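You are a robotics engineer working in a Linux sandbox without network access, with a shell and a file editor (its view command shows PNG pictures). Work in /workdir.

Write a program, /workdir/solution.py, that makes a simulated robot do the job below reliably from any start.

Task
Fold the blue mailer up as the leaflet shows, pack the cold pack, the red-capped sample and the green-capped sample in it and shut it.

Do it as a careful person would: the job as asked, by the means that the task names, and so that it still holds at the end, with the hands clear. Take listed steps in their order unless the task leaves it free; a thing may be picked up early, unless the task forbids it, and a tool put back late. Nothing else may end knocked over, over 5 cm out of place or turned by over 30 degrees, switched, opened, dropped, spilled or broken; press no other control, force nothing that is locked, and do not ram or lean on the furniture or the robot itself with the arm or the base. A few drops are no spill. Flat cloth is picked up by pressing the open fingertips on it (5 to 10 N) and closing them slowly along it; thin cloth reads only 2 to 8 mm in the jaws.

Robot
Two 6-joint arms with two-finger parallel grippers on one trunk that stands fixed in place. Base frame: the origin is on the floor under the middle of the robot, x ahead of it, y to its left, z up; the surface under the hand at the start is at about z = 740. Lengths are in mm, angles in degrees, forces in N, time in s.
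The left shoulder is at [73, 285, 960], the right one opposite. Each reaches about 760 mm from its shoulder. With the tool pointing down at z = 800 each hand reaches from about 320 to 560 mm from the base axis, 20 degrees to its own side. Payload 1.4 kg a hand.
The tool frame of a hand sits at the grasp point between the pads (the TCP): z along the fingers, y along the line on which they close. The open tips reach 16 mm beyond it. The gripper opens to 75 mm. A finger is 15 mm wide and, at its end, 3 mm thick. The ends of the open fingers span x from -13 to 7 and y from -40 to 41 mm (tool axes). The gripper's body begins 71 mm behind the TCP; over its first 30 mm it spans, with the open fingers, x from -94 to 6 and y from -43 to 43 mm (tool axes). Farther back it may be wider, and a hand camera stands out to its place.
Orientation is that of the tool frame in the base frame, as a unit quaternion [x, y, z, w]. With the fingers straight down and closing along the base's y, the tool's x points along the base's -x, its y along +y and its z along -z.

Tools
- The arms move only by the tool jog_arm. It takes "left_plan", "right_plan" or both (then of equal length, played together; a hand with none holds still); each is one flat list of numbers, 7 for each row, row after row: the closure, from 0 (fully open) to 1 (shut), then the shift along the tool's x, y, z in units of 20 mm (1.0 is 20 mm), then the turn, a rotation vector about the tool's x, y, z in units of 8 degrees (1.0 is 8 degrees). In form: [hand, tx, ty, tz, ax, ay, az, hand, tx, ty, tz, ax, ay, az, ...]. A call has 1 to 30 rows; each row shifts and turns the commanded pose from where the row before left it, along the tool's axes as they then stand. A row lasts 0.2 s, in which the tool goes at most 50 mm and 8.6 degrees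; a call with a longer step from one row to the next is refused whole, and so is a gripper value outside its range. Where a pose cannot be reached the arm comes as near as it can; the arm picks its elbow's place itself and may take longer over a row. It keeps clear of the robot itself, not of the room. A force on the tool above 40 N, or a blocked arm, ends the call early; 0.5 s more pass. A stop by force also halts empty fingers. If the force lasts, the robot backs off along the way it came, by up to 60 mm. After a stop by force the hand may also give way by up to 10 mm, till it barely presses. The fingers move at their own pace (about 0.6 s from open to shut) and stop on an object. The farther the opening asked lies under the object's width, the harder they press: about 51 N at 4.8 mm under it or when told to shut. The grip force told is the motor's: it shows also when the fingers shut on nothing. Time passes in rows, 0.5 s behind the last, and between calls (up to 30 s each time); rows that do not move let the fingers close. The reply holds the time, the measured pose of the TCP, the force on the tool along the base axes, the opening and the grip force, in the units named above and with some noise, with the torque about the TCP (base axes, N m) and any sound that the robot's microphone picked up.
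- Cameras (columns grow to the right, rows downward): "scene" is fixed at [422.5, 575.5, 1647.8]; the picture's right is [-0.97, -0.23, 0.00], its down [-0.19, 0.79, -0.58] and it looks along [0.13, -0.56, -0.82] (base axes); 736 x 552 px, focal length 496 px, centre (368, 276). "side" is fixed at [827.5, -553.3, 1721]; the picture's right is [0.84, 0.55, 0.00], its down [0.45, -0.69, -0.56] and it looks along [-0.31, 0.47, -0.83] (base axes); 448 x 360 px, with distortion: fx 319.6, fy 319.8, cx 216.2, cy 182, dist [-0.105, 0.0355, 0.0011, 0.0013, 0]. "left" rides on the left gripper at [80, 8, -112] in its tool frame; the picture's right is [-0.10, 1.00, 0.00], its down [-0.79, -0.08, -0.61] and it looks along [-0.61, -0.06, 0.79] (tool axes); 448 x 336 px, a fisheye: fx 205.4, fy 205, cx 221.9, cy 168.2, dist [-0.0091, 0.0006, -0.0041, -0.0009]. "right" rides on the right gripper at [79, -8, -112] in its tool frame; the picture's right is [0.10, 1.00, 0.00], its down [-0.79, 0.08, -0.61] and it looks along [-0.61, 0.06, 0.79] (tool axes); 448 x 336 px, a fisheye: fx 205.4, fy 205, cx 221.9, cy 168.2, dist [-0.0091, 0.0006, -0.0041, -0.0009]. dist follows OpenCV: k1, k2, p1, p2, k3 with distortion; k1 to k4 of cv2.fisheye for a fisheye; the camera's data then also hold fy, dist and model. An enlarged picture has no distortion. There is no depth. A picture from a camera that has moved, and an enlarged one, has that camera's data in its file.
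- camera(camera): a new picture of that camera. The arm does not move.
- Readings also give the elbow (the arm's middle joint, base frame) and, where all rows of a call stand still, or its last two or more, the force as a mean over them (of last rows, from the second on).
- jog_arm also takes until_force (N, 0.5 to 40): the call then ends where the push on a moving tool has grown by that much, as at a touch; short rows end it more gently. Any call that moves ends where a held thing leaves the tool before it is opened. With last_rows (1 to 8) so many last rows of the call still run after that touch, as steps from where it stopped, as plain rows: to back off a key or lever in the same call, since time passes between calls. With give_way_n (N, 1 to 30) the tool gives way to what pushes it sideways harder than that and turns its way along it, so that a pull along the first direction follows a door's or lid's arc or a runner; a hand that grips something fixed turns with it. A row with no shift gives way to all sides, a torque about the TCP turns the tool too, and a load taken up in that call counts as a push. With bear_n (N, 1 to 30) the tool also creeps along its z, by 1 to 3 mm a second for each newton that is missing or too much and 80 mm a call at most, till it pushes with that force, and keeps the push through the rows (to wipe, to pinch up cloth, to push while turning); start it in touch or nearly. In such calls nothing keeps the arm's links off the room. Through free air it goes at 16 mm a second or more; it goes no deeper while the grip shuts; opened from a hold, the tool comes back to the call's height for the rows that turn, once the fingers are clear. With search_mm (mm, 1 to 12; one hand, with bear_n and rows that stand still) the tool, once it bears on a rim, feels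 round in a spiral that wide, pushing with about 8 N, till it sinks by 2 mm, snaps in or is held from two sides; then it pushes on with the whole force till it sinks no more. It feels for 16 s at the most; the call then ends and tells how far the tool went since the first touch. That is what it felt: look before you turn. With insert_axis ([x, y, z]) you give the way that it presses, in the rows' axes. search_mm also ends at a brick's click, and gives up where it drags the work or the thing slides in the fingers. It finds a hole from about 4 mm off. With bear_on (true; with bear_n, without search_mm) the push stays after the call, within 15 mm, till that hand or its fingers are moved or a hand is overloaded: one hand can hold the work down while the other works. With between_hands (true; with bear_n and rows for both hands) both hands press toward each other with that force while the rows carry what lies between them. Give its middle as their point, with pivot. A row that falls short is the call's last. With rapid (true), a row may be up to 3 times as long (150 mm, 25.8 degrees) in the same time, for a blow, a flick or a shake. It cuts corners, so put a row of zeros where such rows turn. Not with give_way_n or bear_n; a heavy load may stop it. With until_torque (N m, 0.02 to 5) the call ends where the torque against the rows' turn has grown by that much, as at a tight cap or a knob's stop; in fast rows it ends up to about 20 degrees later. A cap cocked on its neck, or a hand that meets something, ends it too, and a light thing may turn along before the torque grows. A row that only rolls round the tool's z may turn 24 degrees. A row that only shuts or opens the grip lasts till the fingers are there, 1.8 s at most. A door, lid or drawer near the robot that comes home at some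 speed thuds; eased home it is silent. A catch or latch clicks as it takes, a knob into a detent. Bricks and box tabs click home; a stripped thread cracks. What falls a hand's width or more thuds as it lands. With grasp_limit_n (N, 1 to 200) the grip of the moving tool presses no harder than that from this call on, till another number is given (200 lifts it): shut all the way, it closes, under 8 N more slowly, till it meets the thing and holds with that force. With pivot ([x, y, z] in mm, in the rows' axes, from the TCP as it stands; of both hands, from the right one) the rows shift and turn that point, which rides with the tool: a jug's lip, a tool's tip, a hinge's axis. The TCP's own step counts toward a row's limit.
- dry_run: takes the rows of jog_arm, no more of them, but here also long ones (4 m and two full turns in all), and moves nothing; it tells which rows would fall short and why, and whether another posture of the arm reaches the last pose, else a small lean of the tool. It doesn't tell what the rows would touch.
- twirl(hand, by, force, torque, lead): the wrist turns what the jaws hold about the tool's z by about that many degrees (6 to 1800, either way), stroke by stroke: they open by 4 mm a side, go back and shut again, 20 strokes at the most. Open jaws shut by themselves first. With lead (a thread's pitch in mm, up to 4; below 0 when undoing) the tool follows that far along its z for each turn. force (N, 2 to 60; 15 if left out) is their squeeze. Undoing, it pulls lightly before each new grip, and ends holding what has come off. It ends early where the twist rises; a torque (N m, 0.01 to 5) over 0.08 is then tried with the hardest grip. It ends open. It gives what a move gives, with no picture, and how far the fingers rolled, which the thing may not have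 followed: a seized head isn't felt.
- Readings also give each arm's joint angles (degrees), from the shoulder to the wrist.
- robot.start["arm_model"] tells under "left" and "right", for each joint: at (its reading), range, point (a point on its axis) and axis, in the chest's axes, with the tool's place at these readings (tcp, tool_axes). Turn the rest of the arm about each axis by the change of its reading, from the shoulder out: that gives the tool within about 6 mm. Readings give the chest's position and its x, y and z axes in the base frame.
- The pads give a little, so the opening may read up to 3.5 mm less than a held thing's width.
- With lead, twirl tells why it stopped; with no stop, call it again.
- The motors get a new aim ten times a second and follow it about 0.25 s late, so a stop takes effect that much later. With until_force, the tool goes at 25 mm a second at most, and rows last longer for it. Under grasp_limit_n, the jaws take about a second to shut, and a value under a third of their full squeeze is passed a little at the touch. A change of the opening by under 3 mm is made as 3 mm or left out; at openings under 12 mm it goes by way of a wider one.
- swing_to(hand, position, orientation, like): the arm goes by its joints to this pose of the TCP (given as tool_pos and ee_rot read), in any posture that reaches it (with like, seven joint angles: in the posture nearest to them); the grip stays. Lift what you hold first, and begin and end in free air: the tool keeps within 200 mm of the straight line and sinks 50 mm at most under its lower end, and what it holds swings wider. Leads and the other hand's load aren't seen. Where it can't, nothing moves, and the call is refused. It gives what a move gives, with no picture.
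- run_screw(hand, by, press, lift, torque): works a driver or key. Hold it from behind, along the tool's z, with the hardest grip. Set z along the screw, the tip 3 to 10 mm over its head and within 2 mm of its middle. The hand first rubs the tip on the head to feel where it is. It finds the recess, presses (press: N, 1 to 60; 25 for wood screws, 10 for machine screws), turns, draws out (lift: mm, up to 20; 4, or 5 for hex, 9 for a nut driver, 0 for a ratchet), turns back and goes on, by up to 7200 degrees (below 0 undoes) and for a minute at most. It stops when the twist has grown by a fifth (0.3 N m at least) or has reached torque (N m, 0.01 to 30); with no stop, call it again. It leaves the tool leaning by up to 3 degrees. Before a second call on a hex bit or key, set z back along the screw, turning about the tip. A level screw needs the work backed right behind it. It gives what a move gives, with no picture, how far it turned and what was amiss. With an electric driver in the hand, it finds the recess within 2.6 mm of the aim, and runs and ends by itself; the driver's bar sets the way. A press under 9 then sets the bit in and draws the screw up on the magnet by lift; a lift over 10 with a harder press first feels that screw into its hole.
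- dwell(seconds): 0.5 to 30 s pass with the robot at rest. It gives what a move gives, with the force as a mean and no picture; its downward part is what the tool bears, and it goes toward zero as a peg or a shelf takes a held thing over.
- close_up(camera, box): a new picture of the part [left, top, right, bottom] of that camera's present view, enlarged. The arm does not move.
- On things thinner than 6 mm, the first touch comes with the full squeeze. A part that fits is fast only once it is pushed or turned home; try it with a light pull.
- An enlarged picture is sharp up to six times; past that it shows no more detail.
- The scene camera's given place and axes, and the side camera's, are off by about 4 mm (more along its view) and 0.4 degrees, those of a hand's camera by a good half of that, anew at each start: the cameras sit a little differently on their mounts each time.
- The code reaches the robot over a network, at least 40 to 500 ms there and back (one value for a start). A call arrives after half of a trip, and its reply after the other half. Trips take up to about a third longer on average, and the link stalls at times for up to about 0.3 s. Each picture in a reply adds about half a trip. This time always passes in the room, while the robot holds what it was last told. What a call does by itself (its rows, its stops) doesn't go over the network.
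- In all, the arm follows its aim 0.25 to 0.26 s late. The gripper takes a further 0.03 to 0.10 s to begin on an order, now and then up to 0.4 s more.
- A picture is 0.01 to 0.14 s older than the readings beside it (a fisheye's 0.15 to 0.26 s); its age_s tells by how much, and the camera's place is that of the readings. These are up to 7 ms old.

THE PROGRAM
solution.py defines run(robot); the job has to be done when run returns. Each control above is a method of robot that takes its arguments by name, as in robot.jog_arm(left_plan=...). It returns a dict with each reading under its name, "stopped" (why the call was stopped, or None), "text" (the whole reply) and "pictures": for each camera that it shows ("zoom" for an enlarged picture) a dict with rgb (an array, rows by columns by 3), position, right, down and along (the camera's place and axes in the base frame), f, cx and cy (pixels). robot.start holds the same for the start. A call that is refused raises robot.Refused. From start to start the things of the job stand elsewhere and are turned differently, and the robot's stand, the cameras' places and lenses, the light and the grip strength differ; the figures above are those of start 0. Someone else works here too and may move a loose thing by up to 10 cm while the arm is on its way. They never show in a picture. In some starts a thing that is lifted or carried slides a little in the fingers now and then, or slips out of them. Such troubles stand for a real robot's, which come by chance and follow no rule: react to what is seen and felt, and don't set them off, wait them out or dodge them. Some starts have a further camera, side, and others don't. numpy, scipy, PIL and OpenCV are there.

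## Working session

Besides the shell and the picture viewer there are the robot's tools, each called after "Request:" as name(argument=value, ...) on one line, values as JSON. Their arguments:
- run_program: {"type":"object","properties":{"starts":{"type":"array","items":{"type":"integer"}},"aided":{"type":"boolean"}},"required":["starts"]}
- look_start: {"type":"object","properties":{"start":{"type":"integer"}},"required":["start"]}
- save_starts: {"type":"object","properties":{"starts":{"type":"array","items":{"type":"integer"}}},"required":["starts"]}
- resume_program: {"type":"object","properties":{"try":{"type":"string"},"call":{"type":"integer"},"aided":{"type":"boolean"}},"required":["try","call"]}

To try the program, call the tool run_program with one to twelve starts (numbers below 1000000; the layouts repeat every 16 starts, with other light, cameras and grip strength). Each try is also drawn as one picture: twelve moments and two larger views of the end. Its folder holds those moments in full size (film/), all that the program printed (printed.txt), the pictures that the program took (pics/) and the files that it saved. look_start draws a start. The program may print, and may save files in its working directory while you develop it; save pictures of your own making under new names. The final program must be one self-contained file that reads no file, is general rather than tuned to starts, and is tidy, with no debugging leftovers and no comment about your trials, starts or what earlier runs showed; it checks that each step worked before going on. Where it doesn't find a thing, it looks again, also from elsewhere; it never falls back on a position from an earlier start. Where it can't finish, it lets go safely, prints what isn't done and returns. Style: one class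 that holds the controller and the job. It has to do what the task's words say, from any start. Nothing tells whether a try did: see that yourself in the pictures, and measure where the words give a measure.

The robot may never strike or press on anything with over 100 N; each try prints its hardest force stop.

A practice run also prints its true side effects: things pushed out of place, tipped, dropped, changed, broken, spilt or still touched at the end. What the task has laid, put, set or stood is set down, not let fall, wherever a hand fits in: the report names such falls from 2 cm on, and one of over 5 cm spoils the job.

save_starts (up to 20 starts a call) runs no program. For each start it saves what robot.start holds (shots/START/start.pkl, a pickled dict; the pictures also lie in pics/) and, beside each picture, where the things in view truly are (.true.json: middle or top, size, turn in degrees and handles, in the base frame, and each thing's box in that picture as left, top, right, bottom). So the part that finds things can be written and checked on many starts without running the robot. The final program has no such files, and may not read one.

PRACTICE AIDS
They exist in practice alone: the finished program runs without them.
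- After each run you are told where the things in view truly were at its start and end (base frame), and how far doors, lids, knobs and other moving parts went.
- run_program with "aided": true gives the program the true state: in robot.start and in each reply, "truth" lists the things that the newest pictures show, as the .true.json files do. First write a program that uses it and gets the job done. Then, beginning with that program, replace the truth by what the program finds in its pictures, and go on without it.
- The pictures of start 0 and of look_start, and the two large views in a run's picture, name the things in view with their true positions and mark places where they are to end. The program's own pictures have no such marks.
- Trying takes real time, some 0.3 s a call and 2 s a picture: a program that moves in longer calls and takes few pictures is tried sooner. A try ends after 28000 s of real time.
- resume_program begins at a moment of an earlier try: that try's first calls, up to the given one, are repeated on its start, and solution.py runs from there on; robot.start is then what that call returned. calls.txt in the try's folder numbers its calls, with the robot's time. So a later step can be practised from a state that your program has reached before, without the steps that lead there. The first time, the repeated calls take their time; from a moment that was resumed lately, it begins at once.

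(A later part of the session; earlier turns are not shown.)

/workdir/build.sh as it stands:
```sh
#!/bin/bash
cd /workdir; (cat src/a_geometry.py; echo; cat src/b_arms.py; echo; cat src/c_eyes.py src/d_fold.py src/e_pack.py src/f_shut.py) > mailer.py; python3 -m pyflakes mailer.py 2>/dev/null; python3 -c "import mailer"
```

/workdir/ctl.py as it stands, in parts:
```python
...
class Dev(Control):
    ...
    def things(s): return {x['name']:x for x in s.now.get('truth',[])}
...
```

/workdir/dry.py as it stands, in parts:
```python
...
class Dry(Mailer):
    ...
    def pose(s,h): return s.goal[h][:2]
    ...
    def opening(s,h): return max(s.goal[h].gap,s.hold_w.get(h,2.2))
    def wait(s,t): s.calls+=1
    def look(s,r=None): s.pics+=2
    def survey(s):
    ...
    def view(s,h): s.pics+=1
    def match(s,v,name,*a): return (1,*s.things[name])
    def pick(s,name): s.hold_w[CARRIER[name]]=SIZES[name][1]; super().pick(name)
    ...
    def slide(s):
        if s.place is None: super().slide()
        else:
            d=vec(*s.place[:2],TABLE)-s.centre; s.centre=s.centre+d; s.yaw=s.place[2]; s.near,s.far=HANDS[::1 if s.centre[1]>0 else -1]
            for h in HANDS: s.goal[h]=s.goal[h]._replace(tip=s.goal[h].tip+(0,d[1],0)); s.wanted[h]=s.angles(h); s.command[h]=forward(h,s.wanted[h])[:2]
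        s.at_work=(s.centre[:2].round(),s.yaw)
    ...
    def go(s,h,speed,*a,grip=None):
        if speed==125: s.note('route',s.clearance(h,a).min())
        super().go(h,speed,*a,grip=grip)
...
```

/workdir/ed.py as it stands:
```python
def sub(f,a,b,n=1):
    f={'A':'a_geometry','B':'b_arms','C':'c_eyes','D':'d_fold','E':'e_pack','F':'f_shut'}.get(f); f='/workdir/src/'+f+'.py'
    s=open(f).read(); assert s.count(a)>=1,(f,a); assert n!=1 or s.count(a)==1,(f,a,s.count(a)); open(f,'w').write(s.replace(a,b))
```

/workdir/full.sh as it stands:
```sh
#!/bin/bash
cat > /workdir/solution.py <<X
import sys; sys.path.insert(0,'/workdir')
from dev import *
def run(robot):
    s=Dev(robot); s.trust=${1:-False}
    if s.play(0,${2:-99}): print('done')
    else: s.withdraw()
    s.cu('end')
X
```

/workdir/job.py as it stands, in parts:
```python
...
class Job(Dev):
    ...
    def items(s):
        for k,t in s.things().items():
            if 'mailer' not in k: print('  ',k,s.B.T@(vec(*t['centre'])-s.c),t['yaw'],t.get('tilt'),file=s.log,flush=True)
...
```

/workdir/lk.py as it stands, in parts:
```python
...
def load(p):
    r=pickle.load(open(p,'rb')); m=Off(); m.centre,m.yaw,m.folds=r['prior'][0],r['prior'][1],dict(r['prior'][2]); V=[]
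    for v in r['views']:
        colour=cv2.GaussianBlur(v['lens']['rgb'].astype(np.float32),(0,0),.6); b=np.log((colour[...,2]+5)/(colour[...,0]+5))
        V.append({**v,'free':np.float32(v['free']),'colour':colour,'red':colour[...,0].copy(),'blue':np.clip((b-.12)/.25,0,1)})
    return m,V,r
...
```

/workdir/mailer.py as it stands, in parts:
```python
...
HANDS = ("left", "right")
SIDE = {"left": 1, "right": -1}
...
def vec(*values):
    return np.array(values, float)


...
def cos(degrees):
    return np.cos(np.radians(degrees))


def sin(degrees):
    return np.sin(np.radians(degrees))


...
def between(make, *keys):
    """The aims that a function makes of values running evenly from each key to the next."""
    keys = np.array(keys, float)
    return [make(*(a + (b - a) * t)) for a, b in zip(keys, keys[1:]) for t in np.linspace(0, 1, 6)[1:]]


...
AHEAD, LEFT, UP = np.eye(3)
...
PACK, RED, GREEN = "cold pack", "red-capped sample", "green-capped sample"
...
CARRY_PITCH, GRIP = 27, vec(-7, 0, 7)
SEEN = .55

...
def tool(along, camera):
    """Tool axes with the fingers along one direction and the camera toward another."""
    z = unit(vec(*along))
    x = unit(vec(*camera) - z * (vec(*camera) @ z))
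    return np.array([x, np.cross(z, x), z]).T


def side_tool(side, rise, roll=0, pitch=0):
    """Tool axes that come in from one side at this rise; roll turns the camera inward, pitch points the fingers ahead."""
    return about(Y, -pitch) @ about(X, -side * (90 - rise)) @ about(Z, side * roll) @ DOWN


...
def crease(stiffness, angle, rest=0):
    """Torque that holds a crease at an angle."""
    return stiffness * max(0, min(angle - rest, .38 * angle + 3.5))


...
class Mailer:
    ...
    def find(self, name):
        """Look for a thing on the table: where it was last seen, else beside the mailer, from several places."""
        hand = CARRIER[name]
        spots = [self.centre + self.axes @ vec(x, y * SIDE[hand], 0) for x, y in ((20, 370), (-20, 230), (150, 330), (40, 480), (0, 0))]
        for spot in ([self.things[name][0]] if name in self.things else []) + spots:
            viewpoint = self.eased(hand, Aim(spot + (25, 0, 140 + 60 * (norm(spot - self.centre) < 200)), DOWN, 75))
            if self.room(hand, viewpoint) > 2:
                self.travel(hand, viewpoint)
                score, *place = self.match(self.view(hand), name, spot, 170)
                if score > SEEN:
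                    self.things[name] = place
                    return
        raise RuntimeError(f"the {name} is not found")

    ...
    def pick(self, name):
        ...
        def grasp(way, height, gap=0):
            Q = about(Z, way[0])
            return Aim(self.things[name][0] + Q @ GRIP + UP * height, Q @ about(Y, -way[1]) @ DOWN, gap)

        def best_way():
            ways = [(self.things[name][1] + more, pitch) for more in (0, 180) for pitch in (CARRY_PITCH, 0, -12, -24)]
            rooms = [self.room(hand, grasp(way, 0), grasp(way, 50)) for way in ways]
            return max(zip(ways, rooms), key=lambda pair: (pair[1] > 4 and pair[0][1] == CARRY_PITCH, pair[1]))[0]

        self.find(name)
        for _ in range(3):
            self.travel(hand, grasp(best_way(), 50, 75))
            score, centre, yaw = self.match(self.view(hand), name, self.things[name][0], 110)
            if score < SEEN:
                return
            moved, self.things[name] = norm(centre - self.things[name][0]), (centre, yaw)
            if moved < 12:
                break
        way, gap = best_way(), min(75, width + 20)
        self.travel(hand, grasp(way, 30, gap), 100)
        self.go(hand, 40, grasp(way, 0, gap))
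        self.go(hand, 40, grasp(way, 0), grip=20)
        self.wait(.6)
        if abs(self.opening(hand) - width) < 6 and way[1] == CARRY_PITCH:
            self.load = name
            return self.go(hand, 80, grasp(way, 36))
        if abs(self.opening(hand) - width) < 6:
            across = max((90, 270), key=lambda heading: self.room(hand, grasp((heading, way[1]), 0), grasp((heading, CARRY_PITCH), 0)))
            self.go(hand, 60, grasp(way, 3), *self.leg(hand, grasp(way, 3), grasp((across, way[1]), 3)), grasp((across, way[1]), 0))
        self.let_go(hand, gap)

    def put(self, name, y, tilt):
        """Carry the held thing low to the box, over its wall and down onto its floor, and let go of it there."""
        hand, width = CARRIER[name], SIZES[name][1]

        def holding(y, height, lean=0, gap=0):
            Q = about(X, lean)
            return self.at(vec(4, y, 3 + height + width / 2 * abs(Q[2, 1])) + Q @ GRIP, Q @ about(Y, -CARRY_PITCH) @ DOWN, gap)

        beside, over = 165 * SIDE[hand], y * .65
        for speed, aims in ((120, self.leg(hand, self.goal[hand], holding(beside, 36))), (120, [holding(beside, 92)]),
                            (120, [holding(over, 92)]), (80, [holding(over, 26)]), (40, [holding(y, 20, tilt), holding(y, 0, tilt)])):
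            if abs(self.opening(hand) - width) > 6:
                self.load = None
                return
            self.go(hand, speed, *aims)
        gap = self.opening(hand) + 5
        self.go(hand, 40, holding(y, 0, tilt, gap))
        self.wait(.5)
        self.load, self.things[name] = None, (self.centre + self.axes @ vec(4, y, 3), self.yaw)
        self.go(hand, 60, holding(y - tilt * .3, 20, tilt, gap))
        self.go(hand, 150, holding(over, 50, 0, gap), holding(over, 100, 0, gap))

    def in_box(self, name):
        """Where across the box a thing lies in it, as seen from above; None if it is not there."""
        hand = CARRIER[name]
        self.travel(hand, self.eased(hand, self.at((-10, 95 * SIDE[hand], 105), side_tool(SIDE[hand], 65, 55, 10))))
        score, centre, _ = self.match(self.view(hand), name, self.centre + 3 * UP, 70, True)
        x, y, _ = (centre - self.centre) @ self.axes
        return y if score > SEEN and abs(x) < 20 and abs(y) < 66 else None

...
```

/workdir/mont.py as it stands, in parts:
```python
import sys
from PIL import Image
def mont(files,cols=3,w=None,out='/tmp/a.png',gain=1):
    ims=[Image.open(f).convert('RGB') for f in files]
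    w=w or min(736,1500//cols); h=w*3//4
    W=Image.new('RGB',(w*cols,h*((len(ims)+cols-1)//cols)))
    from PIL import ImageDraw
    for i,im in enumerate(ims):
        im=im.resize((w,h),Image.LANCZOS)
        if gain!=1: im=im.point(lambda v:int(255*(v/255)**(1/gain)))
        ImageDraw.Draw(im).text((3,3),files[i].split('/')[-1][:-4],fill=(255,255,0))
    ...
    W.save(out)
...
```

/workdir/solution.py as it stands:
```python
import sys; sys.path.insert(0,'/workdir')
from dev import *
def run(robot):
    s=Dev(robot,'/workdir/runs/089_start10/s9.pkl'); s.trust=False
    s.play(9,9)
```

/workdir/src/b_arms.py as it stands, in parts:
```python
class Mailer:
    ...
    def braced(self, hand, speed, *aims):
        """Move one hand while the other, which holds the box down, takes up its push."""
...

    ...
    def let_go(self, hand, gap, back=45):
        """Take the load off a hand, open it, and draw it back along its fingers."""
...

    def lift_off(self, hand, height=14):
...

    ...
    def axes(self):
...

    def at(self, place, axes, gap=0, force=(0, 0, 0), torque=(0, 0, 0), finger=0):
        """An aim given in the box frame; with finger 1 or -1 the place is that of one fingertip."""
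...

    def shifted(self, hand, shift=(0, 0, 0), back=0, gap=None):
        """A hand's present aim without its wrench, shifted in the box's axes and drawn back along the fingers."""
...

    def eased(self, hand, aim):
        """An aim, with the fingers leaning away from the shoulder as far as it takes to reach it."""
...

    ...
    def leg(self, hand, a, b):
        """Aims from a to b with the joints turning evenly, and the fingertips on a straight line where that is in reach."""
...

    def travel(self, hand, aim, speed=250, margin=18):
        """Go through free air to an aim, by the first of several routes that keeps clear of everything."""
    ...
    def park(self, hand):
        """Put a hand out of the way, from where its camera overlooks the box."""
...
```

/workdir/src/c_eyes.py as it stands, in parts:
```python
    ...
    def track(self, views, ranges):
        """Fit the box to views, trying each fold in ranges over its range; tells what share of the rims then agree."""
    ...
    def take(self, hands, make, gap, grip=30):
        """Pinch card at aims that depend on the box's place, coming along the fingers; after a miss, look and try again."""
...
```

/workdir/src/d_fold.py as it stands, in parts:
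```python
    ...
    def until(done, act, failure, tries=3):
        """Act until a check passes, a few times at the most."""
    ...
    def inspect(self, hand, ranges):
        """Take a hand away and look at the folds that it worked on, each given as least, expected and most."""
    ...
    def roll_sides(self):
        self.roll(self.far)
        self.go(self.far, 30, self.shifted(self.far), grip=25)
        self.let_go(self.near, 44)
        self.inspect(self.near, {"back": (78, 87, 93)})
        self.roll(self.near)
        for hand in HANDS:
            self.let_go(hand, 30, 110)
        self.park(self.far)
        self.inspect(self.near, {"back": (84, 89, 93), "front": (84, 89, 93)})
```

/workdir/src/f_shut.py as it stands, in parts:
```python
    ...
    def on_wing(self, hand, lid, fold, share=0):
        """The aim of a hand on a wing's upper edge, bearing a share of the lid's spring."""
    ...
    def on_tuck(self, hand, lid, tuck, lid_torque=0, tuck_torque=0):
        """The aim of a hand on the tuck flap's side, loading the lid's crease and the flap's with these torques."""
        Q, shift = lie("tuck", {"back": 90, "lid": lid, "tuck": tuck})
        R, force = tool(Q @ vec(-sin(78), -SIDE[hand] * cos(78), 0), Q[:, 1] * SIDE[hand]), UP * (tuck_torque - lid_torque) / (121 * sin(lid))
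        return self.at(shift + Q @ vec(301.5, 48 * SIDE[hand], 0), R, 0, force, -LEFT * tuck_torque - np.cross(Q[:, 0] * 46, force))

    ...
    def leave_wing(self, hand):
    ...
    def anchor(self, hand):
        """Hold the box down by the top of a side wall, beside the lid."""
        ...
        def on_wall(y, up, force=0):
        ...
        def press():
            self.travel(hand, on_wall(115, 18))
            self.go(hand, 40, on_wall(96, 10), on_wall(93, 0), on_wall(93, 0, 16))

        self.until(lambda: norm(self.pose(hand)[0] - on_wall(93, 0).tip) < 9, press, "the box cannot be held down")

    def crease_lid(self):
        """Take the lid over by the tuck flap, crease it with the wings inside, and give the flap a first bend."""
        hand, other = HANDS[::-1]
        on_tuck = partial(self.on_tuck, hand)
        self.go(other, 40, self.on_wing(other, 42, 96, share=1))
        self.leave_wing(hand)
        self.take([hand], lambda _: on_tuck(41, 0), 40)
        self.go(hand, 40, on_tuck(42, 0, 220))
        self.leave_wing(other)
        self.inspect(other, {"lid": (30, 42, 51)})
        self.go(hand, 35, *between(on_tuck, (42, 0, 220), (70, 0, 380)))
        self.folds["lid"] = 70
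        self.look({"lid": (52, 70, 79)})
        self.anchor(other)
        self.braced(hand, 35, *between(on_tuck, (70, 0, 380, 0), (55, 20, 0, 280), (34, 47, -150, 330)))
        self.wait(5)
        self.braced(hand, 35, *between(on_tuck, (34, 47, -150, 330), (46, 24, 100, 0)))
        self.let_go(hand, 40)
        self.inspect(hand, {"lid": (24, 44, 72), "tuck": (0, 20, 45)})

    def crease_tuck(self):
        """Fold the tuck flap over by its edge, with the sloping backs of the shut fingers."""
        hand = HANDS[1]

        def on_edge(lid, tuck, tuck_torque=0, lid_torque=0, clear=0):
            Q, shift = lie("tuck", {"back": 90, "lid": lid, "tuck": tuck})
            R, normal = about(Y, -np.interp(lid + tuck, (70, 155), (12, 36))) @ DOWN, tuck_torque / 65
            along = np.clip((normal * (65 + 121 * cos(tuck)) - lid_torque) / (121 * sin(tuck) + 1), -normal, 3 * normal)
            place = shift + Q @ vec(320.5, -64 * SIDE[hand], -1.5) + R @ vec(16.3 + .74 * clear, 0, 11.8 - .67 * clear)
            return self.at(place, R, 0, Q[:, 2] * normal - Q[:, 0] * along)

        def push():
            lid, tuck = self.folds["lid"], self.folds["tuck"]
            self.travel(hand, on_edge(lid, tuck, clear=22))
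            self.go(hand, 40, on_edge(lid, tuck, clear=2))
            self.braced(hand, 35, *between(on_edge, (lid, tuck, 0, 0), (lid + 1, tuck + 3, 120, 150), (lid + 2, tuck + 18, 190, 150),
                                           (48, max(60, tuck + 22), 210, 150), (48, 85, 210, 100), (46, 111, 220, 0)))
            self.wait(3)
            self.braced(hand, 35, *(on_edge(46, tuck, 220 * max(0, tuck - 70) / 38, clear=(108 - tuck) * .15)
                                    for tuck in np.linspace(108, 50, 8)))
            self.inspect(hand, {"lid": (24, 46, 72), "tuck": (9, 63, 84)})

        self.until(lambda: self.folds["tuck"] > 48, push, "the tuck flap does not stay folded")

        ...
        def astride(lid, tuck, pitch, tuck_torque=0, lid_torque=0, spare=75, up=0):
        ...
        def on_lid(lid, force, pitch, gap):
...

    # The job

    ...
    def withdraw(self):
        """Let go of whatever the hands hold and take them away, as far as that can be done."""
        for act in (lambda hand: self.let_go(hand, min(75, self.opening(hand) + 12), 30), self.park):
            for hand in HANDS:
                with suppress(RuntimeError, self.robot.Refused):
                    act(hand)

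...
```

View /tmp/a.png

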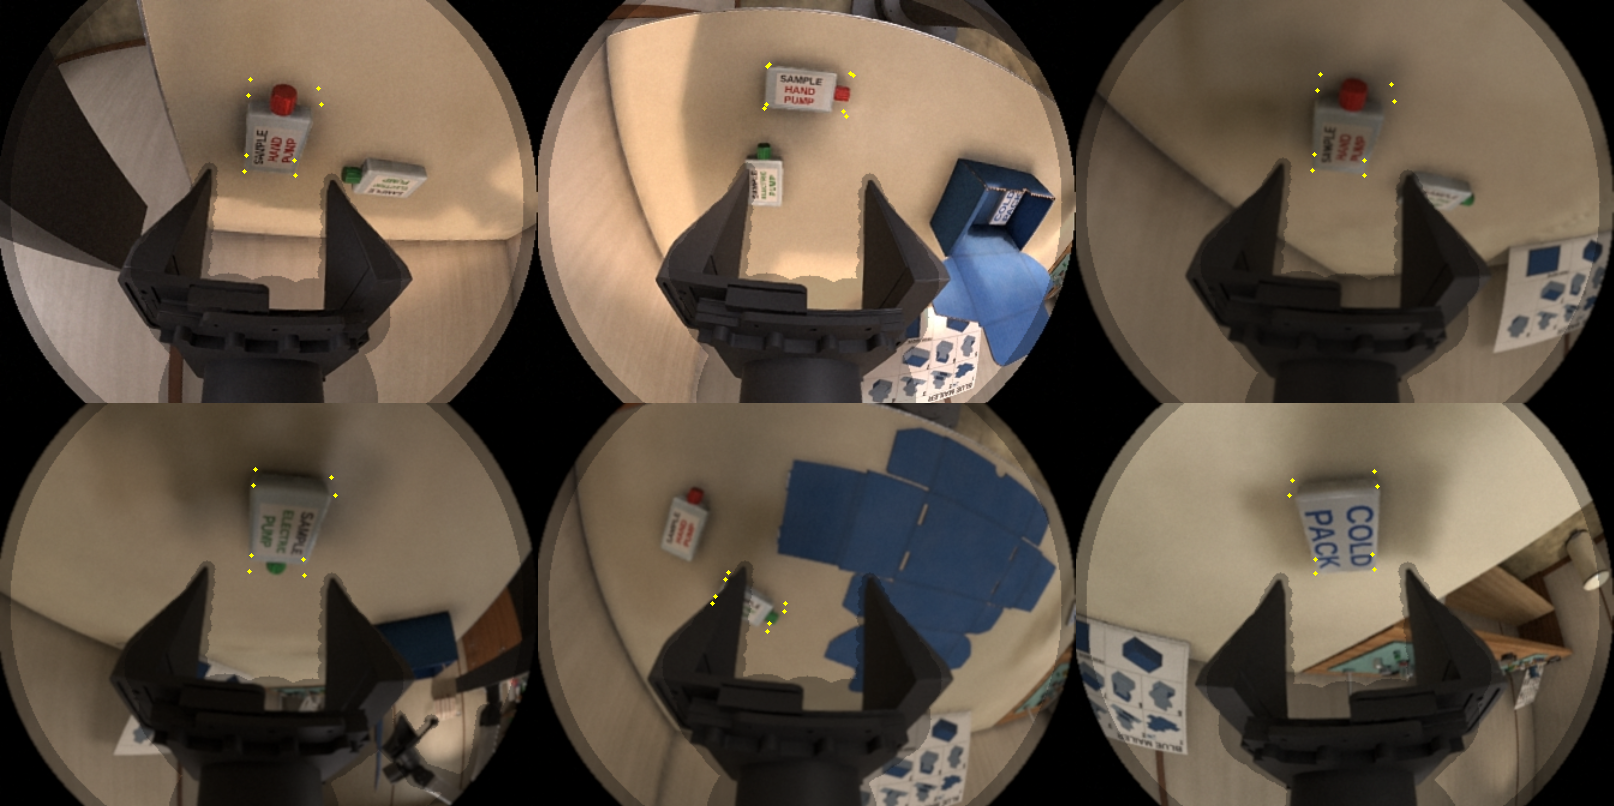

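```bash
cd /workdir && python3 - <<'E'
from ed import sub
sub('A','SEEN = .55','SEEN, SEEN_IN_BOX = .55, .7')
sub('E','((20, 370), (-20, 230), (150, 330), (40, 480), (0, 0))]','((20, 370), (-20, 230), (150, 330), (40, 480), (-60, 330))]')
sub('E','spot + (25, 0, 140 + 60 * (norm(spot - self.centre) < 200))','spot + (25, 0, 140)')
sub('E','''            self.travel(hand, grasp(best_way(), 50, 75))
''','''            heading, pitch = best_way()
            self.travel(hand, self.eased(hand, grasp((heading, min(pitch, 0)), 50, 75)))
''')
sub('E','''            self.load = name
            return self.go(hand, 80, grasp(way, 36))''','''            self.load = hand, grasp(way, 36), grasp(way, 0)
            return self.go(hand, 80, grasp(way, 36))''')
sub('E','''        for speed, aims in ((120, self.leg(hand, self.goal[hand], holding(beside, 36))), (120, [holding(beside, 92)]),
                            (120, [holding(over, 92)]), (80, [holding(over, 26)]), (40, [holding(y, 20, tilt), holding(y, 0, tilt)])):
''','''        self.go(hand, 120, *self.leg(hand, self.goal[hand], holding(beside, 36)))
        self.look()
        for speed, aims in ((120, [holding(beside, 92)]), (120, [holding(over, 92)]), (80, [holding(over, 26)]),
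                            (40, [holding(y, 20, tilt), holding(y, 0, tilt)])):
''')
sub('E','vec(4, y, 3 + height','vec(3, y, 3 + height')
sub('E','self.centre + self.axes @ vec(4, y, 3), self.yaw)','self.centre + self.axes @ vec(3, y, 3), self.yaw)')
sub('E','''        self.load, self.things[name] = None, (self.centre + self.axes @ vec(3, y, 3), self.yaw)''','''        self.load = None''')
sub('E','self.at((-10, 95 * SIDE[hand], 105), side_tool(SIDE[hand], 65, 55, 10))','self.at((-15, 100 * SIDE[hand], 120), side_tool(SIDE[hand], 70, 60))')
sub('E','score > SEEN and abs(x)','score > SEEN_IN_BOX and abs(x)')
sub('F','''        R, force = tool(Q @ vec(-sin(78), -SIDE[hand] * cos(78), 0), Q[:, 1] * SIDE[hand]), UP * (tuck_torque - lid_torque) / (121 * sin(lid))
        return self.at(shift + Q @ vec(301.5, 48 * SIDE[hand], 0), R''','''        R, force = tool(Q @ vec(-sin(72), -SIDE[hand] * cos(72), 0), Q[:, 1] * SIDE[hand]), UP * (tuck_torque - lid_torque) / (121 * sin(lid))
        return self.at(shift + Q @ vec(301.5, 58 * SIDE[hand], 0), R''')
sub('F','''            self.go(hand, 40, on_wall(96, 10), on_wall(93, 0), on_wall(93, 0, 16))

        self.until(lambda: norm(self.pose(hand)[0] - on_wall(93, 0).tip) < 9, press, "the box cannot be held down")''','''            self.go(hand, 40, on_wall(97, 10), on_wall(96, 4), on_wall(91.5, 2), on_wall(91.5, 0), on_wall(91.5, 0, 16))

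        self.until(lambda: norm(self.pose(hand)[0] - on_wall(93, -3).tip) < 9, press, "the box cannot be held down")''')
s=open('/workdir/src/f_shut.py').read()
a=s.index('    def crease_lid'); b=s.index('    def crease_tuck')
s=s[:a]+'''    def crease_lid(self):
        """Take the lid over by the tuck flap, crease it with the wings inside, and give the flap a first bend."""
        hand, other = HANDS[::-1]
        on_tuck = partial(self.on_tuck, hand)

        def bend():
            lid, tuck = self.folds["lid"], self.folds["tuck"]
            self.anchor(other)
            if not .8 < self.opening(hand) < 7:
                self.take([hand], lambda _: on_tuck(lid, tuck), 40)
            self.braced(hand, 35, *between(on_tuck, (lid, tuck, crease(12, lid, 44), 0), (min(lid, 55), 20, 0, 280), (34, 47, -150, 330)))
            self.wait(5)
            self.braced(hand, 35, *between(on_tuck, (34, 47, -150, 330), (46, 24, 100, 0)))
            self.let_go(hand, 40)
            self.inspect(hand, {"lid": (24, 44, 72), "tuck": (0, 20, 45)})

        self.go(other, 40, self.on_wing(other, 42, 96, share=1))
        self.leave_wing(hand)
        self.take([hand], lambda _: on_tuck(41, 0), 40)
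        self.go(hand, 40, on_tuck(42, 0, 220))
        self.leave_wing(other)
        self.inspect(other, {"lid": (30, 42, 51)})
        self.go(hand, 35, *between(on_tuck, (42, 0, 220), (70, 0, 380)))
        self.folds["lid"] = 70
        self.look({"lid": (52, 70, 79)})
        self.until(lambda: self.folds["tuck"] > 12, bend, "the tuck flap does not bend")

'''+s[b:]
open('/workdir/src/f_shut.py','w').write(s)
sub('F','''            lid, tuck = self.folds["lid"], self.folds["tuck"]
            self.travel(hand, on_edge(lid, tuck, clear=22))
''','''            lid, tuck = self.folds["lid"], self.folds["tuck"]
            self.travel(hand, on_edge(lid, tuck, clear=22))
            self.anchor(other)
''')
sub('F','''        hand = HANDS[1]

        def on_edge''','''        hand, other = HANDS[::-1]

        def on_edge''')
s=open('/workdir/src/f_shut.py').read()
a=s.index('        lid, tuck = self.folds["lid"], self.folds["tuck"]\n        self.travel(hand, astride'); b=s.index('    # The job')
s=s[:a]+'''        def steer(lid, tuck):
            self.anchor(other)
            self.travel(hand, astride(lid, tuck, 20, up=40))
            self.go(hand, 60, astride(lid, tuck, 20, up=8))
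            keys = ((lid, tuck, 20, 0, 0, 75), (lid, tuck + 3, 20, 60, 0, 75), (lid + 1, 85, 22, 130, 0, 75), (lid + 1, 100, 25, 165, 0, 60),
                    (lid + 1, 113, 30, 200, 0, 20), (lid + 1, 113, 30, 200, 0, 0), (lid + 6, 113, 35, 200, 250, 0),
                    (60, 113, 42, 200, 300, 0), (68, 112, 48, 190, 330, 0))
            for pair in zip(keys, keys[1:]):
                self.braced(hand, 35, *between(astride, *pair))
            gap = self.goal[hand].gap
            self.braced(hand, 35, *between(on_lid, (68, 3.5, 48, gap), (69, 3.5, 35, gap + 14), (70, 3.5, 20, 72), (78, 4, 20, 72)))
            self.folds.update(lid=78, tuck=100)
            self.go(other, 40, self.shifted(other), self.shifted(other, (0, 25 * SIDE[other], 20)))
            self.park(other)

        def shut():
            if self.folds["lid"] < 68:
                steer(self.folds["lid"], self.folds["tuck"])
            else:
                self.travel(hand, on_lid(self.folds["lid"] - 10, 0, 20, 72))
            self.go(hand, 35, *between(on_lid, (self.folds["lid"], 4, 20, 72), (90, 7, 20, 72), (90, 12, 20, 72)))
            self.wait(8)
            self.lift_off(hand, 40)
            self.inspect(hand, {"lid": (36, 90, 96), "tuck": (54, 90, 114)})

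        self.until(lambda: self.folds["lid"] > 85, shut, "the lid does not stay shut")
        if self.folds["tuck"] < 78:
            raise RuntimeError("the tuck flap is not inside the box")

'''+s[b:]
open('/workdir/src/f_shut.py','w').write(s)
sub('F','''        """Let go of whatever the hands hold and take them away, as far as that can be done."""
''','''        """Put back a carried thing, let go of the card and take the hands away, as far as that can be done."""
        with suppress(RuntimeError, self.robot.Refused):
            if self.load:
                hand, above, down = self.load
                self.travel(hand, above, 120, 40)
                self.go(hand, 40, down)
''')
sub('D','''        self.go(self.far, 30, self.shifted(self.far), grip=25)''','''        self.go(self.far, 30, self.shifted(self.far, gap=0), grip=25)''')
E
./build.sh; sed -i 's/s.goal\[h\]=s.goal\[h\]._replace(tip=s.goal\[h\].tip+(0,d\[1\],0))/s.goal[h]=s.goal[h]._replace(tip=s.goal[h].tip+(0,d[1],0))/' dry.py
python3 - <<'E'
s=open('/workdir/dry.py').read()
s=s.replace("    def look(s,r=None): s.pics+=2","    def look(s,r=None): s.pics+=2")
s=s.replace("def match(s,v,name,*a): return (1,*s.things[name])","def match(s,v,name,*a): return (1,s.centre+s.axes@vec(3,{PACK:54,RED:-57,GREEN:0}[name],0),0) if len(a)>2 else (1,*s.things[name])")
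open('/workdir/dry.py','w').write(s)
E
nproc; time (for n in 0 1 2 3; do python3 dry.py $((n*4)) $((n*4+1)) $((n*4+2)) $((n*4+3)) > /tmp/dry$n.txt 2>&1 & done; wait); cat /tmp/dry?.txt | cut -c1-700
```

```text
2
0 (array([417., -75.]), 0.0) calls 300 rows 2520 pics 99 29s room inspect/park/travel 7; holder inspect/park/travel -0; holder park/travel/lift_off 4; holder fold_back_ear/flip/hold 4; holder flip/pry/travel 4; holder fold_back_ear/flip/pry 4; holder fold_back_ear/flip/overfold 4; holder raise_sides/nudge/hold -0; holder nudge/push_front/travel -0; holder raise_sides/nudge/push_front -0; room take/approach/travel 7; route stow/in_box/travel 12; room crease_lid/leave_wing 6
1 (array([403.,  66.]), 0.0) calls 299 rows 2543 pics 99 26s room inspect/park/travel 7; room raise_front/start_front 7; room raise_front/start_front/pinch 7; holder inspect/park/travel -0; holder park/travel/lift_off 4; holder fold_back_ear/flip/hold 4; holder flip/pry/travel 4; holder fold_back_ear/flip/pry 4; holder fold_back_ear/flip/overfold 4; holder raise_sides/nudge/hold -0; holder nudge/push_front/travel -0; holder raise_sides/nudge/push_front -0; room take/approach/travel 7; beam roll_sides/roll/latch 7; route stow/in_box/travel 13; room crease_lid/leave_wing 6
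2 (array([401., -59.]), 0.0) calls 252 rows 2115 pics 85 20s FAIL pack the three things: the red-capped sample does not get into the box ['pack'] room park/travel 8; room raise_front/start_front 6; room raise_front/start_front/pinch 6; holder inspect/park/travel -0; holder park/travel/lift_off 4; holder fold_back_ear/flip/hold 4; holder flip/pry/travel 4; holder fold_back_ear/flip/pry 4; holder fold_back_ear/flip/overfold 4; holder raise_sides/nudge/hold -0; holder nudge/push_front/travel -0; holder raise_sides/nudge/push_front -0; beam roll_sides/roll/latch 5; route stow/in_box/travel 13; room stow/in_box/travel 7
3 (array([416., -59.]), 0.0) calls 299 rows 2556 pics 99 21s room inspect/park/travel 7; holder inspect/park/travel -0; holder park/travel/lift_off 4; holder fold_back_ear/flip/hold 4; holder flip/pry/travel 4; holder fold_back_ear/flip/pry 4; holder fold_back_ear/flip/overfold 4; holder raise_sides/nudge/hold -0; holder nudge/push_front/travel -0; holder raise_sides/nudge/push_front -0; room take/approach/travel 7; route stow/in_box/travel 13; room stow/in_box/travel 9; room crease_lid/leave_wing 6
4 (array([413.,  69.]), 0.0) calls 300 rows 2562 pics 99 31s room inspect/park/travel 7; room raise_front/start_front 8; room raise_front/start_front/pinch 8; holder inspect/park/travel -0; holder park/travel/lift_off 4; holder fold_back_ear/flip/hold 4; holder flip/pry/travel 4; holder fold_back_ear/flip/pry 4; holder fold_back_ear/flip/overfold 4; holder raise_sides/nudge/hold -0; holder nudge/push_front/travel -0; holder raise_sides/nudge/push_front -0; room take/approach/travel 7; route stow/in_box/travel 13; room stow/in_box/travel 8; room crease_lid/leave_wing 6
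5 (array([412., -62.]), 0.0) calls 299 rows 2550 pics 99 24s room inspect/park/travel 7; room raise_front/start_front 8; holder inspect/park/travel -0; holder park/travel/lift_off 4; holder fold_back_ear/flip/hold 4; holder flip/pry/travel 4; holder fold_back_ear/flip/pry 4; holder fold_back_ear/flip/overfold 4; holder raise_sides/nudge/hold -0; holder nudge/push_front/travel -0; holder raise_sides/nudge/push_front -0; room take/approach/travel 7; route stow/in_box/travel 12; room stow/in_box/travel 9; room crease_lid/leave_wing 6
6 (array([416.,  61.]), 0.0) calls 301 rows 2525 pics 99 24s room inspect/park/travel 7; holder inspect/park/travel -0; holder park/travel/lift_off 4; holder fold_back_ear/flip/hold 4; holder flip/pry/travel 4; holder fold_back_ear/flip/pry 4; holder fold_back_ear/flip/overfold 4; holder raise_sides/nudge/hold -0; holder nudge/push_front/travel -0; holder raise_sides/nudge/push_front -0; room take/approach/travel 7; route stow/in_box/travel 13; room stow/in_box/travel 9; room crease_lid/leave_wing 6
7 (array([417.,  63.]), 0.0) calls 300 rows 2503 pics 99 18s room inspect/park/travel 7; holder inspect/park/travel -0; holder park/travel/lift_off 4; holder fold_back_ear/flip/hold 4; holder flip/pry/travel 4; holder fold_back_ear/flip/pry 4; holder fold_back_ear/flip/overfold 4; holder raise_sides/nudge/hold -0; holder nudge/push_front/travel -0; holder raise_sides/nudge/push_front -0; room take/approach/travel 7; route stow/in_box/travel 13; room stow/in_box/travel 8; room crease_lid/leave_wing 6
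8 (array([413.,  57.]), 0.0) calls 299 rows 2536 pics 99 28s room inspect/park/travel 7; room raise_front/start_front 8; room raise_front/start_front/pinch 8; holder inspect/park/travel -0; holder park/travel/lift_off 4; holder fold_back_ear/flip/hold 4; holder flip/pry/travel 4; holder fold_back_ear/flip/pry 4; holder fold_back_ear/flip/overfold 4; holder raise_sides/nudge/hold -0; holder nudge/push_front/travel -0; holder raise_sides/nudge/push_front -0; room take/approach/travel 7; route stow/in_box/travel 13; room crease_lid/leave_wing 6
9 (array([418.,  54.]), 0.0) calls 299 rows 2532 pics 99 25s room park/travel 8; room inspect/park/travel 7; holder inspect/park/travel -0; holder park/travel/lift_off 4; holder fold_back_ear/flip/hold 4; holder flip/pry/travel 4; holder fold_back_ear/flip/pry 4; holder fold_back_ear/flip/overfold 4; holder raise_sides/nudge/hold -0; holder nudge/push_front/travel -0; holder raise_sides/nudge/push_front -0; room take/approach/travel 7; route stow/in_box/travel 13; room crease_lid/leave_wing 6
10 (array([415.,  61.]), 0.0) calls 252 rows 2070 pics 85 19s FAIL pack the three things: the red-capped sample does not get into the box ['pack'] holder inspect/park/travel -0; holder park/travel/lift_off 4; holder fold_back_ear/flip/hold 4; holder flip/pry/travel 4; holder fold_back_ear/flip/pry 4; holder fold_back_ear/flip/overfold 4; holder raise_sides/nudge/hold -0; holder nudge/push_front/travel -0; holder raise_sides/nudge/push_front -0; room stow/pick/travel 8; room pack/stow/pick 8; route stow/in_box/travel 13
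11 (array([413.,  56.]), 0.0) calls 299 rows 2526 pics 99 22s room inspect/park/travel 7; room raise_front/start_front 8; room raise_front/start_front/pinch 8; holder inspect/park/travel -0; holder park/travel/lift_off 4; holder fold_back_ear/flip/hold 4; holder flip/pry/travel 4; holder fold_back_ear/flip/pry 4; holder fold_back_ear/flip/overfold 4; holder raise_sides/nudge/hold -0; holder nudge/push_front/travel -0; holder raise_sides/nudge/push_front -0; room take/approach/travel 7; route stow/in_box/travel 13; room crease_lid/leave_wing 6
12 (array([415., -59.]), 0.0) calls 257 rows 2168 pics 85 24s FAIL pack the three things: the red-capped sample does not get into the box ['pack'] holder inspect/park/travel -0; holder park/travel/lift_off 4; holder fold_back_ear/flip/hold 4; holder flip/pry/travel 4; holder fold_back_ear/flip/pry 4; holder fold_back_ear/flip/overfold 4; holder raise_sides/nudge/hold -0; holder nudge/push_front/travel -0; holder raise_sides/nudge/push_front -0; route stow/in_box/travel 14; room stow/in_box/travel 9
13 (array([418., -60.]), 0.0) calls 299 rows 2534 pics 99 26s room inspect/park/travel 7; holder inspect/park/travel -0; holder park/travel/lift_off 4; holder fold_back_ear/flip/hold 4; holder flip/pry/travel 4; holder fold_back_ear/flip/pry 4; holder fold_back_ear/flip/overfold 4; holder raise_sides/nudge/hold -0; holder nudge/push_front/travel -0; holder raise_sides/nudge/push_front -0; room take/approach/travel 7; route stow/in_box/travel 13; room stow/in_box/travel 8; room crease_lid/leave_wing 6
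14 (array([416.,  61.]), 0.0) calls 300 rows 2487 pics 99 24s room inspect/park/travel 7; holder inspect/park/travel -0; holder park/travel/lift_off 4; holder fold_back_ear/flip/hold 4; holder flip/pry/travel 4; holder fold_back_ear/flip/pry 4; holder fold_back_ear/flip/overfold 4; holder raise_sides/nudge/hold -0; holder nudge/push_front/travel -0; holder raise_sides/nudge/push_front -0; room take/approach/travel 7; route stow/in_box/travel 13; room stow/in_box/travel 9; room crease_lid/leave_wing 6
15 (array([403.,  60.]), 0.0) calls 300 rows 2553 pics 99 21s room inspect/park/travel 7; room raise_front/start_front 7; room raise_front/start_front/pinch 7; holder inspect/park/travel -0; holder park/travel/lift_off 4; holder fold_back_ear/flip/hold 4; holder flip/pry/travel 4; holder fold_back_ear/flip/pry 4; holder fold_back_ear/flip/overfold 4; holder raise_sides/nudge/hold -0; holder nudge/push_front/travel -0; holder raise_sides/nudge/push_front -0; room take/approach/travel 7; beam roll_sides/roll/latch 7; route stow/in_box/travel 13; room crease_lid/leave_wing 6
real	1m38.218s
user	3m8.390s
sys	0m4.606s
```

```bash
cd /workdir; cat lk.py; ls runs/089_start2/look4*; python3 lk.py '089_start2/look47*' d
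```

```text
"lk.py GLOB [draw]: replay the tracker on saved looks"
import pickle,glob,sys,time
from mailer import *
from dev import SH,f
from u1 import draw
class Off(Mailer):
    def __init__(s): pass
def load(p):
    r=pickle.load(open(p,'rb')); m=Off(); m.centre,m.yaw,m.folds=r['prior'][0],r['prior'][1],dict(r['prior'][2]); V=[]
    for v in r['views']:
        colour=cv2.GaussianBlur(v['lens']['rgb'].astype(np.float32),(0,0),.6); b=np.log((colour[...,2]+5)/(colour[...,0]+5))
        V.append({**v,'free':np.float32(v['free']),'colour':colour,'red':colour[...,0].copy(),'blue':np.clip((b-.12)/.25,0,1)})
    return m,V,r
def report(m,r,sc):
    o=f"{r['where']} {sc:.2f} "
    if 'truth' in r:
        c,y,tf,fresh,_=r['truth']; o+=f"d{f((m.centre-c)[:2],1)} {m.yaw-y:.1f} "+' '.join(f"{SH[k]} {m.folds[k]:.0f}/{tf[k]:.0f}{'' if k in fresh else '?'}" for k in tf if abs(m.folds[k]-tf[k])>4)
    else: o+=f"{f(m.centre[:2])} {m.yaw:.1f} "+' '.join(f"{SH[k]} {v:.0f}" for k,v in m.folds.items() if abs(v)>2)
    return o
if __name__=='__main__':
    ims=[]
    for p in sorted(sum((glob.glob('runs/'+g+'.pkl') for g in sys.argv[1].split()),[])):
        m,V,r=load(p); sc=m.track(V,r['ranges']); print(p[5:8],p[-7:-4],report(m,r,sc))
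        if len(sys.argv)>2: ims.append(np.hstack([draw(m,v) for v in V]))
    if ims: cv2.imwrite('/tmp/a.png',cv2.resize((255*(np.vstack(ims)/255)**.7).astype('u1'),None,fx=.75,fy=.75,interpolation=cv2.INTER_AREA))
runs/089_start2/look409.pkl
runs/089_start2/look417.pkl
runs/089_start2/look421.pkl
runs/089_start2/look436.pkl
runs/089_start2/look439.pkl
runs/089_start2/look448.pkl
runs/089_start2/look456.pkl
runs/089_start2/look475.pkl
089 475 shut_lid 0.74 d[0.6 -0.1] -0.2 lid 87/92? li 92/99 rfe 81/90 ri 92/98
```

View /tmp/a.png

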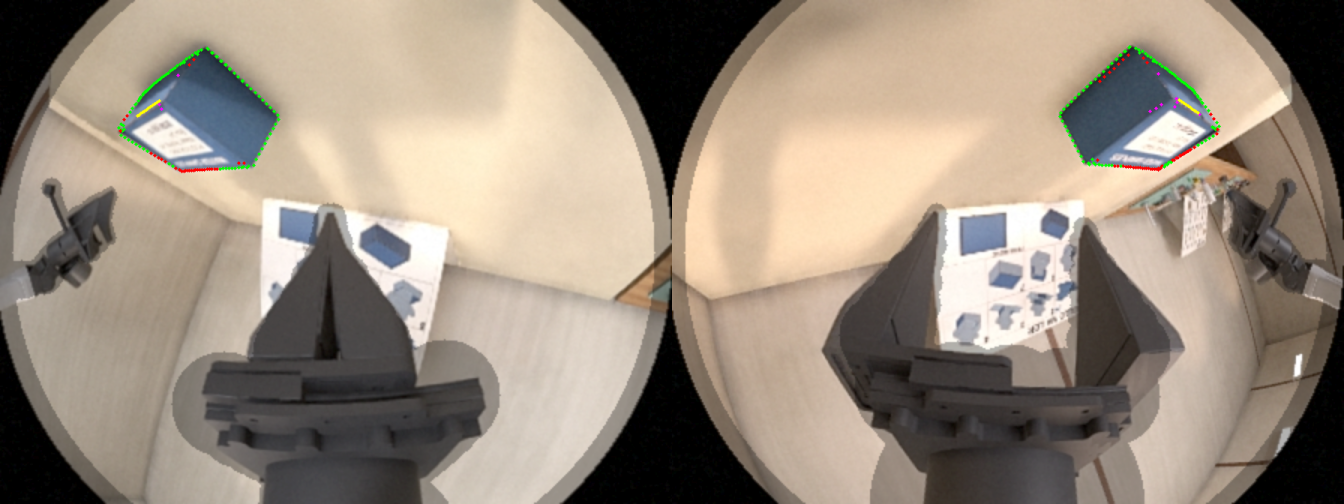

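```bash
cd /workdir && ls runs/089_start2/ | grep -v "look\|match"; ls runs/089_start2/film | tail -4; python3 - <<'E'
import pickle
d=pickle.load(open('/workdir/runs/089_start2/s12.pkl','rb'))
for k,v in d['seen'].items(): print(k,{a:b for a,b in v.items() if a in('centre','now','size')})
E
python3 mont.py 2 0.8 runs/089_start2/v*end.png $(ls runs/089_start2/film/* | tail -1)
```

```text
calls.txt
film
film.png
log.txt
pics
printed.txt
s1.pkl
s10.pkl
s11.pkl
s12.pkl
s2.pkl
s3.pkl
s4.pkl
s5.pkl
s6.pkl
s7.pkl
s8.pkl
s9.pkl
solution.py
v40_end.png
08_650s.png
09_805s.png
10_944s.png
11_1049s.png
blue mailer {'centre': [451.0, -6.0, 741.0], 'size': [196.0, 123.0, 3.0]}
cold pack {'centre': [455.0, 49.0, 751.0], 'size': [90.0, 52.0, 16.0]}
blue mailer inside {'size': [152.0, 96.0]}
red-capped sample {'centre': [463.0, -63.0, 751.0], 'size': [88.0, 46.0, 17.0]}
green-capped sample {'centre': [455.0, -8.0, 751.0], 'size': [88.0, 46.0, 17.0]}
blue mailer right wall top {'centre': [450.0, -101.0, 815.0], 'now': 81.7}
blue mailer left wall top {'centre': [451.0, 89.0, 815.0], 'now': 80.7}
blue mailer left outer wall {'centre': [451.0, 93.0, 778.0], 'now': 89.7}
blue mailer right outer wall {'centre': [450.0, -104.0, 778.0], 'now': 89.7}
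blue mailer left front ear {'centre': [417.0, 90.0, 777.0], 'now': 89.6}
blue mailer left inner wall {'centre': [451.0, 86.0, 780.0], 'now': 99.0}
blue mailer right front ear {'centre': [416.0, -101.0, 777.0], 'now': 89.6}
blue mailer right inner wall {'centre': [450.0, -97.0, 780.0], 'now': 97.7}
blue mailer left lid wing {'centre': [453.0, 82.0, 785.0], 'now': 88.9}
blue mailer right lid wing {'centre': [452.0, -93.0, 785.0], 'now': 89.2}
blue mailer left back ear {'centre': [485.0, 89.0, 776.0], 'now': 89.6}
```

View /tmp/a.png

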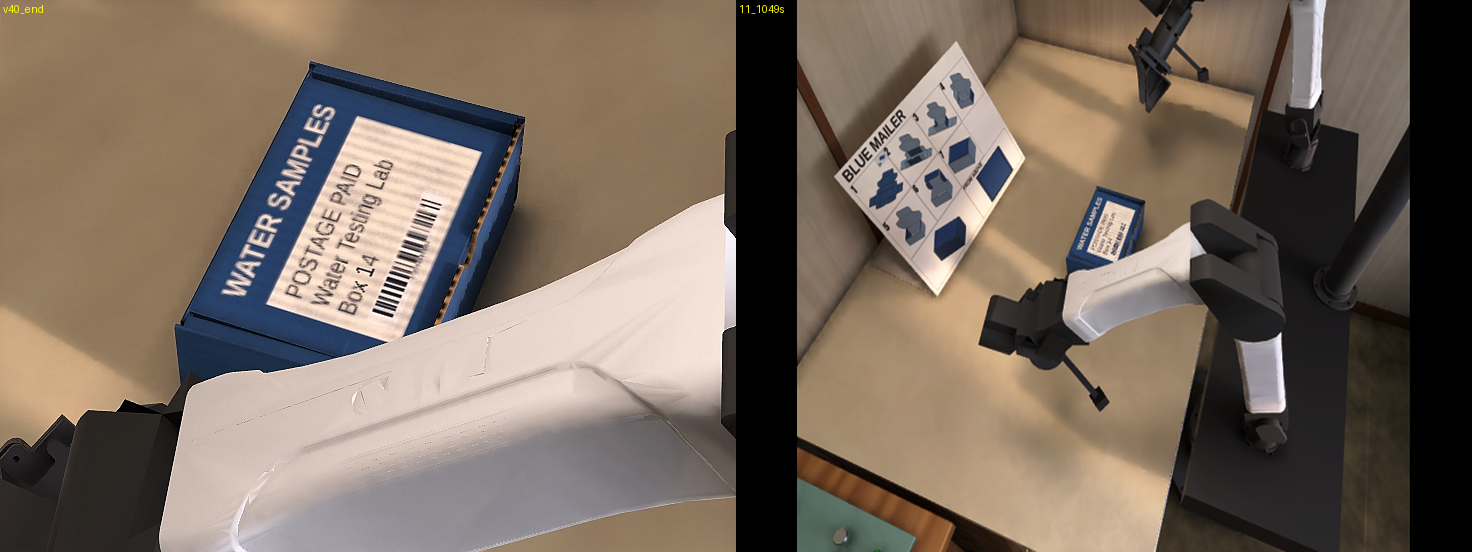

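```bash
cd /workdir && python3 - <<'E'
from lk import *
for p in glob.glob('runs/08[89]*/look4[6-9]*.pkl'):
    m,V,r=load(p)
    if 'shut_lid' in r['where']:
        sc=m.track(V,r['ranges']); print(p,sc,{SH[k]:round(v) for k,v in m.folds.items()})
E
```

```text
runs/089_start2/look475.pkl 0.7401659132293256 {'F': 87, 'B': 91, 'lid': 87, 'tuck': 89, 'lfe': 90, 'lbe': 90, 'lw': 91, 'lo': 91, 'lt': 84, 'li': 92, 'rfe': 81, 'rbe': 89, 'rw': 89, 'ro': 90, 'rt': 84, 'ri': 92}
```

```bash
cd /workdir && python3 - <<'E'
from ed import sub
sub('F','self.until(lambda: self.folds["lid"] > 85, shut','self.until(lambda: self.folds["back"] + self.folds["lid"] > 173, shut')
E
./build.sh; ./full.sh
```

```text
(no output)
```

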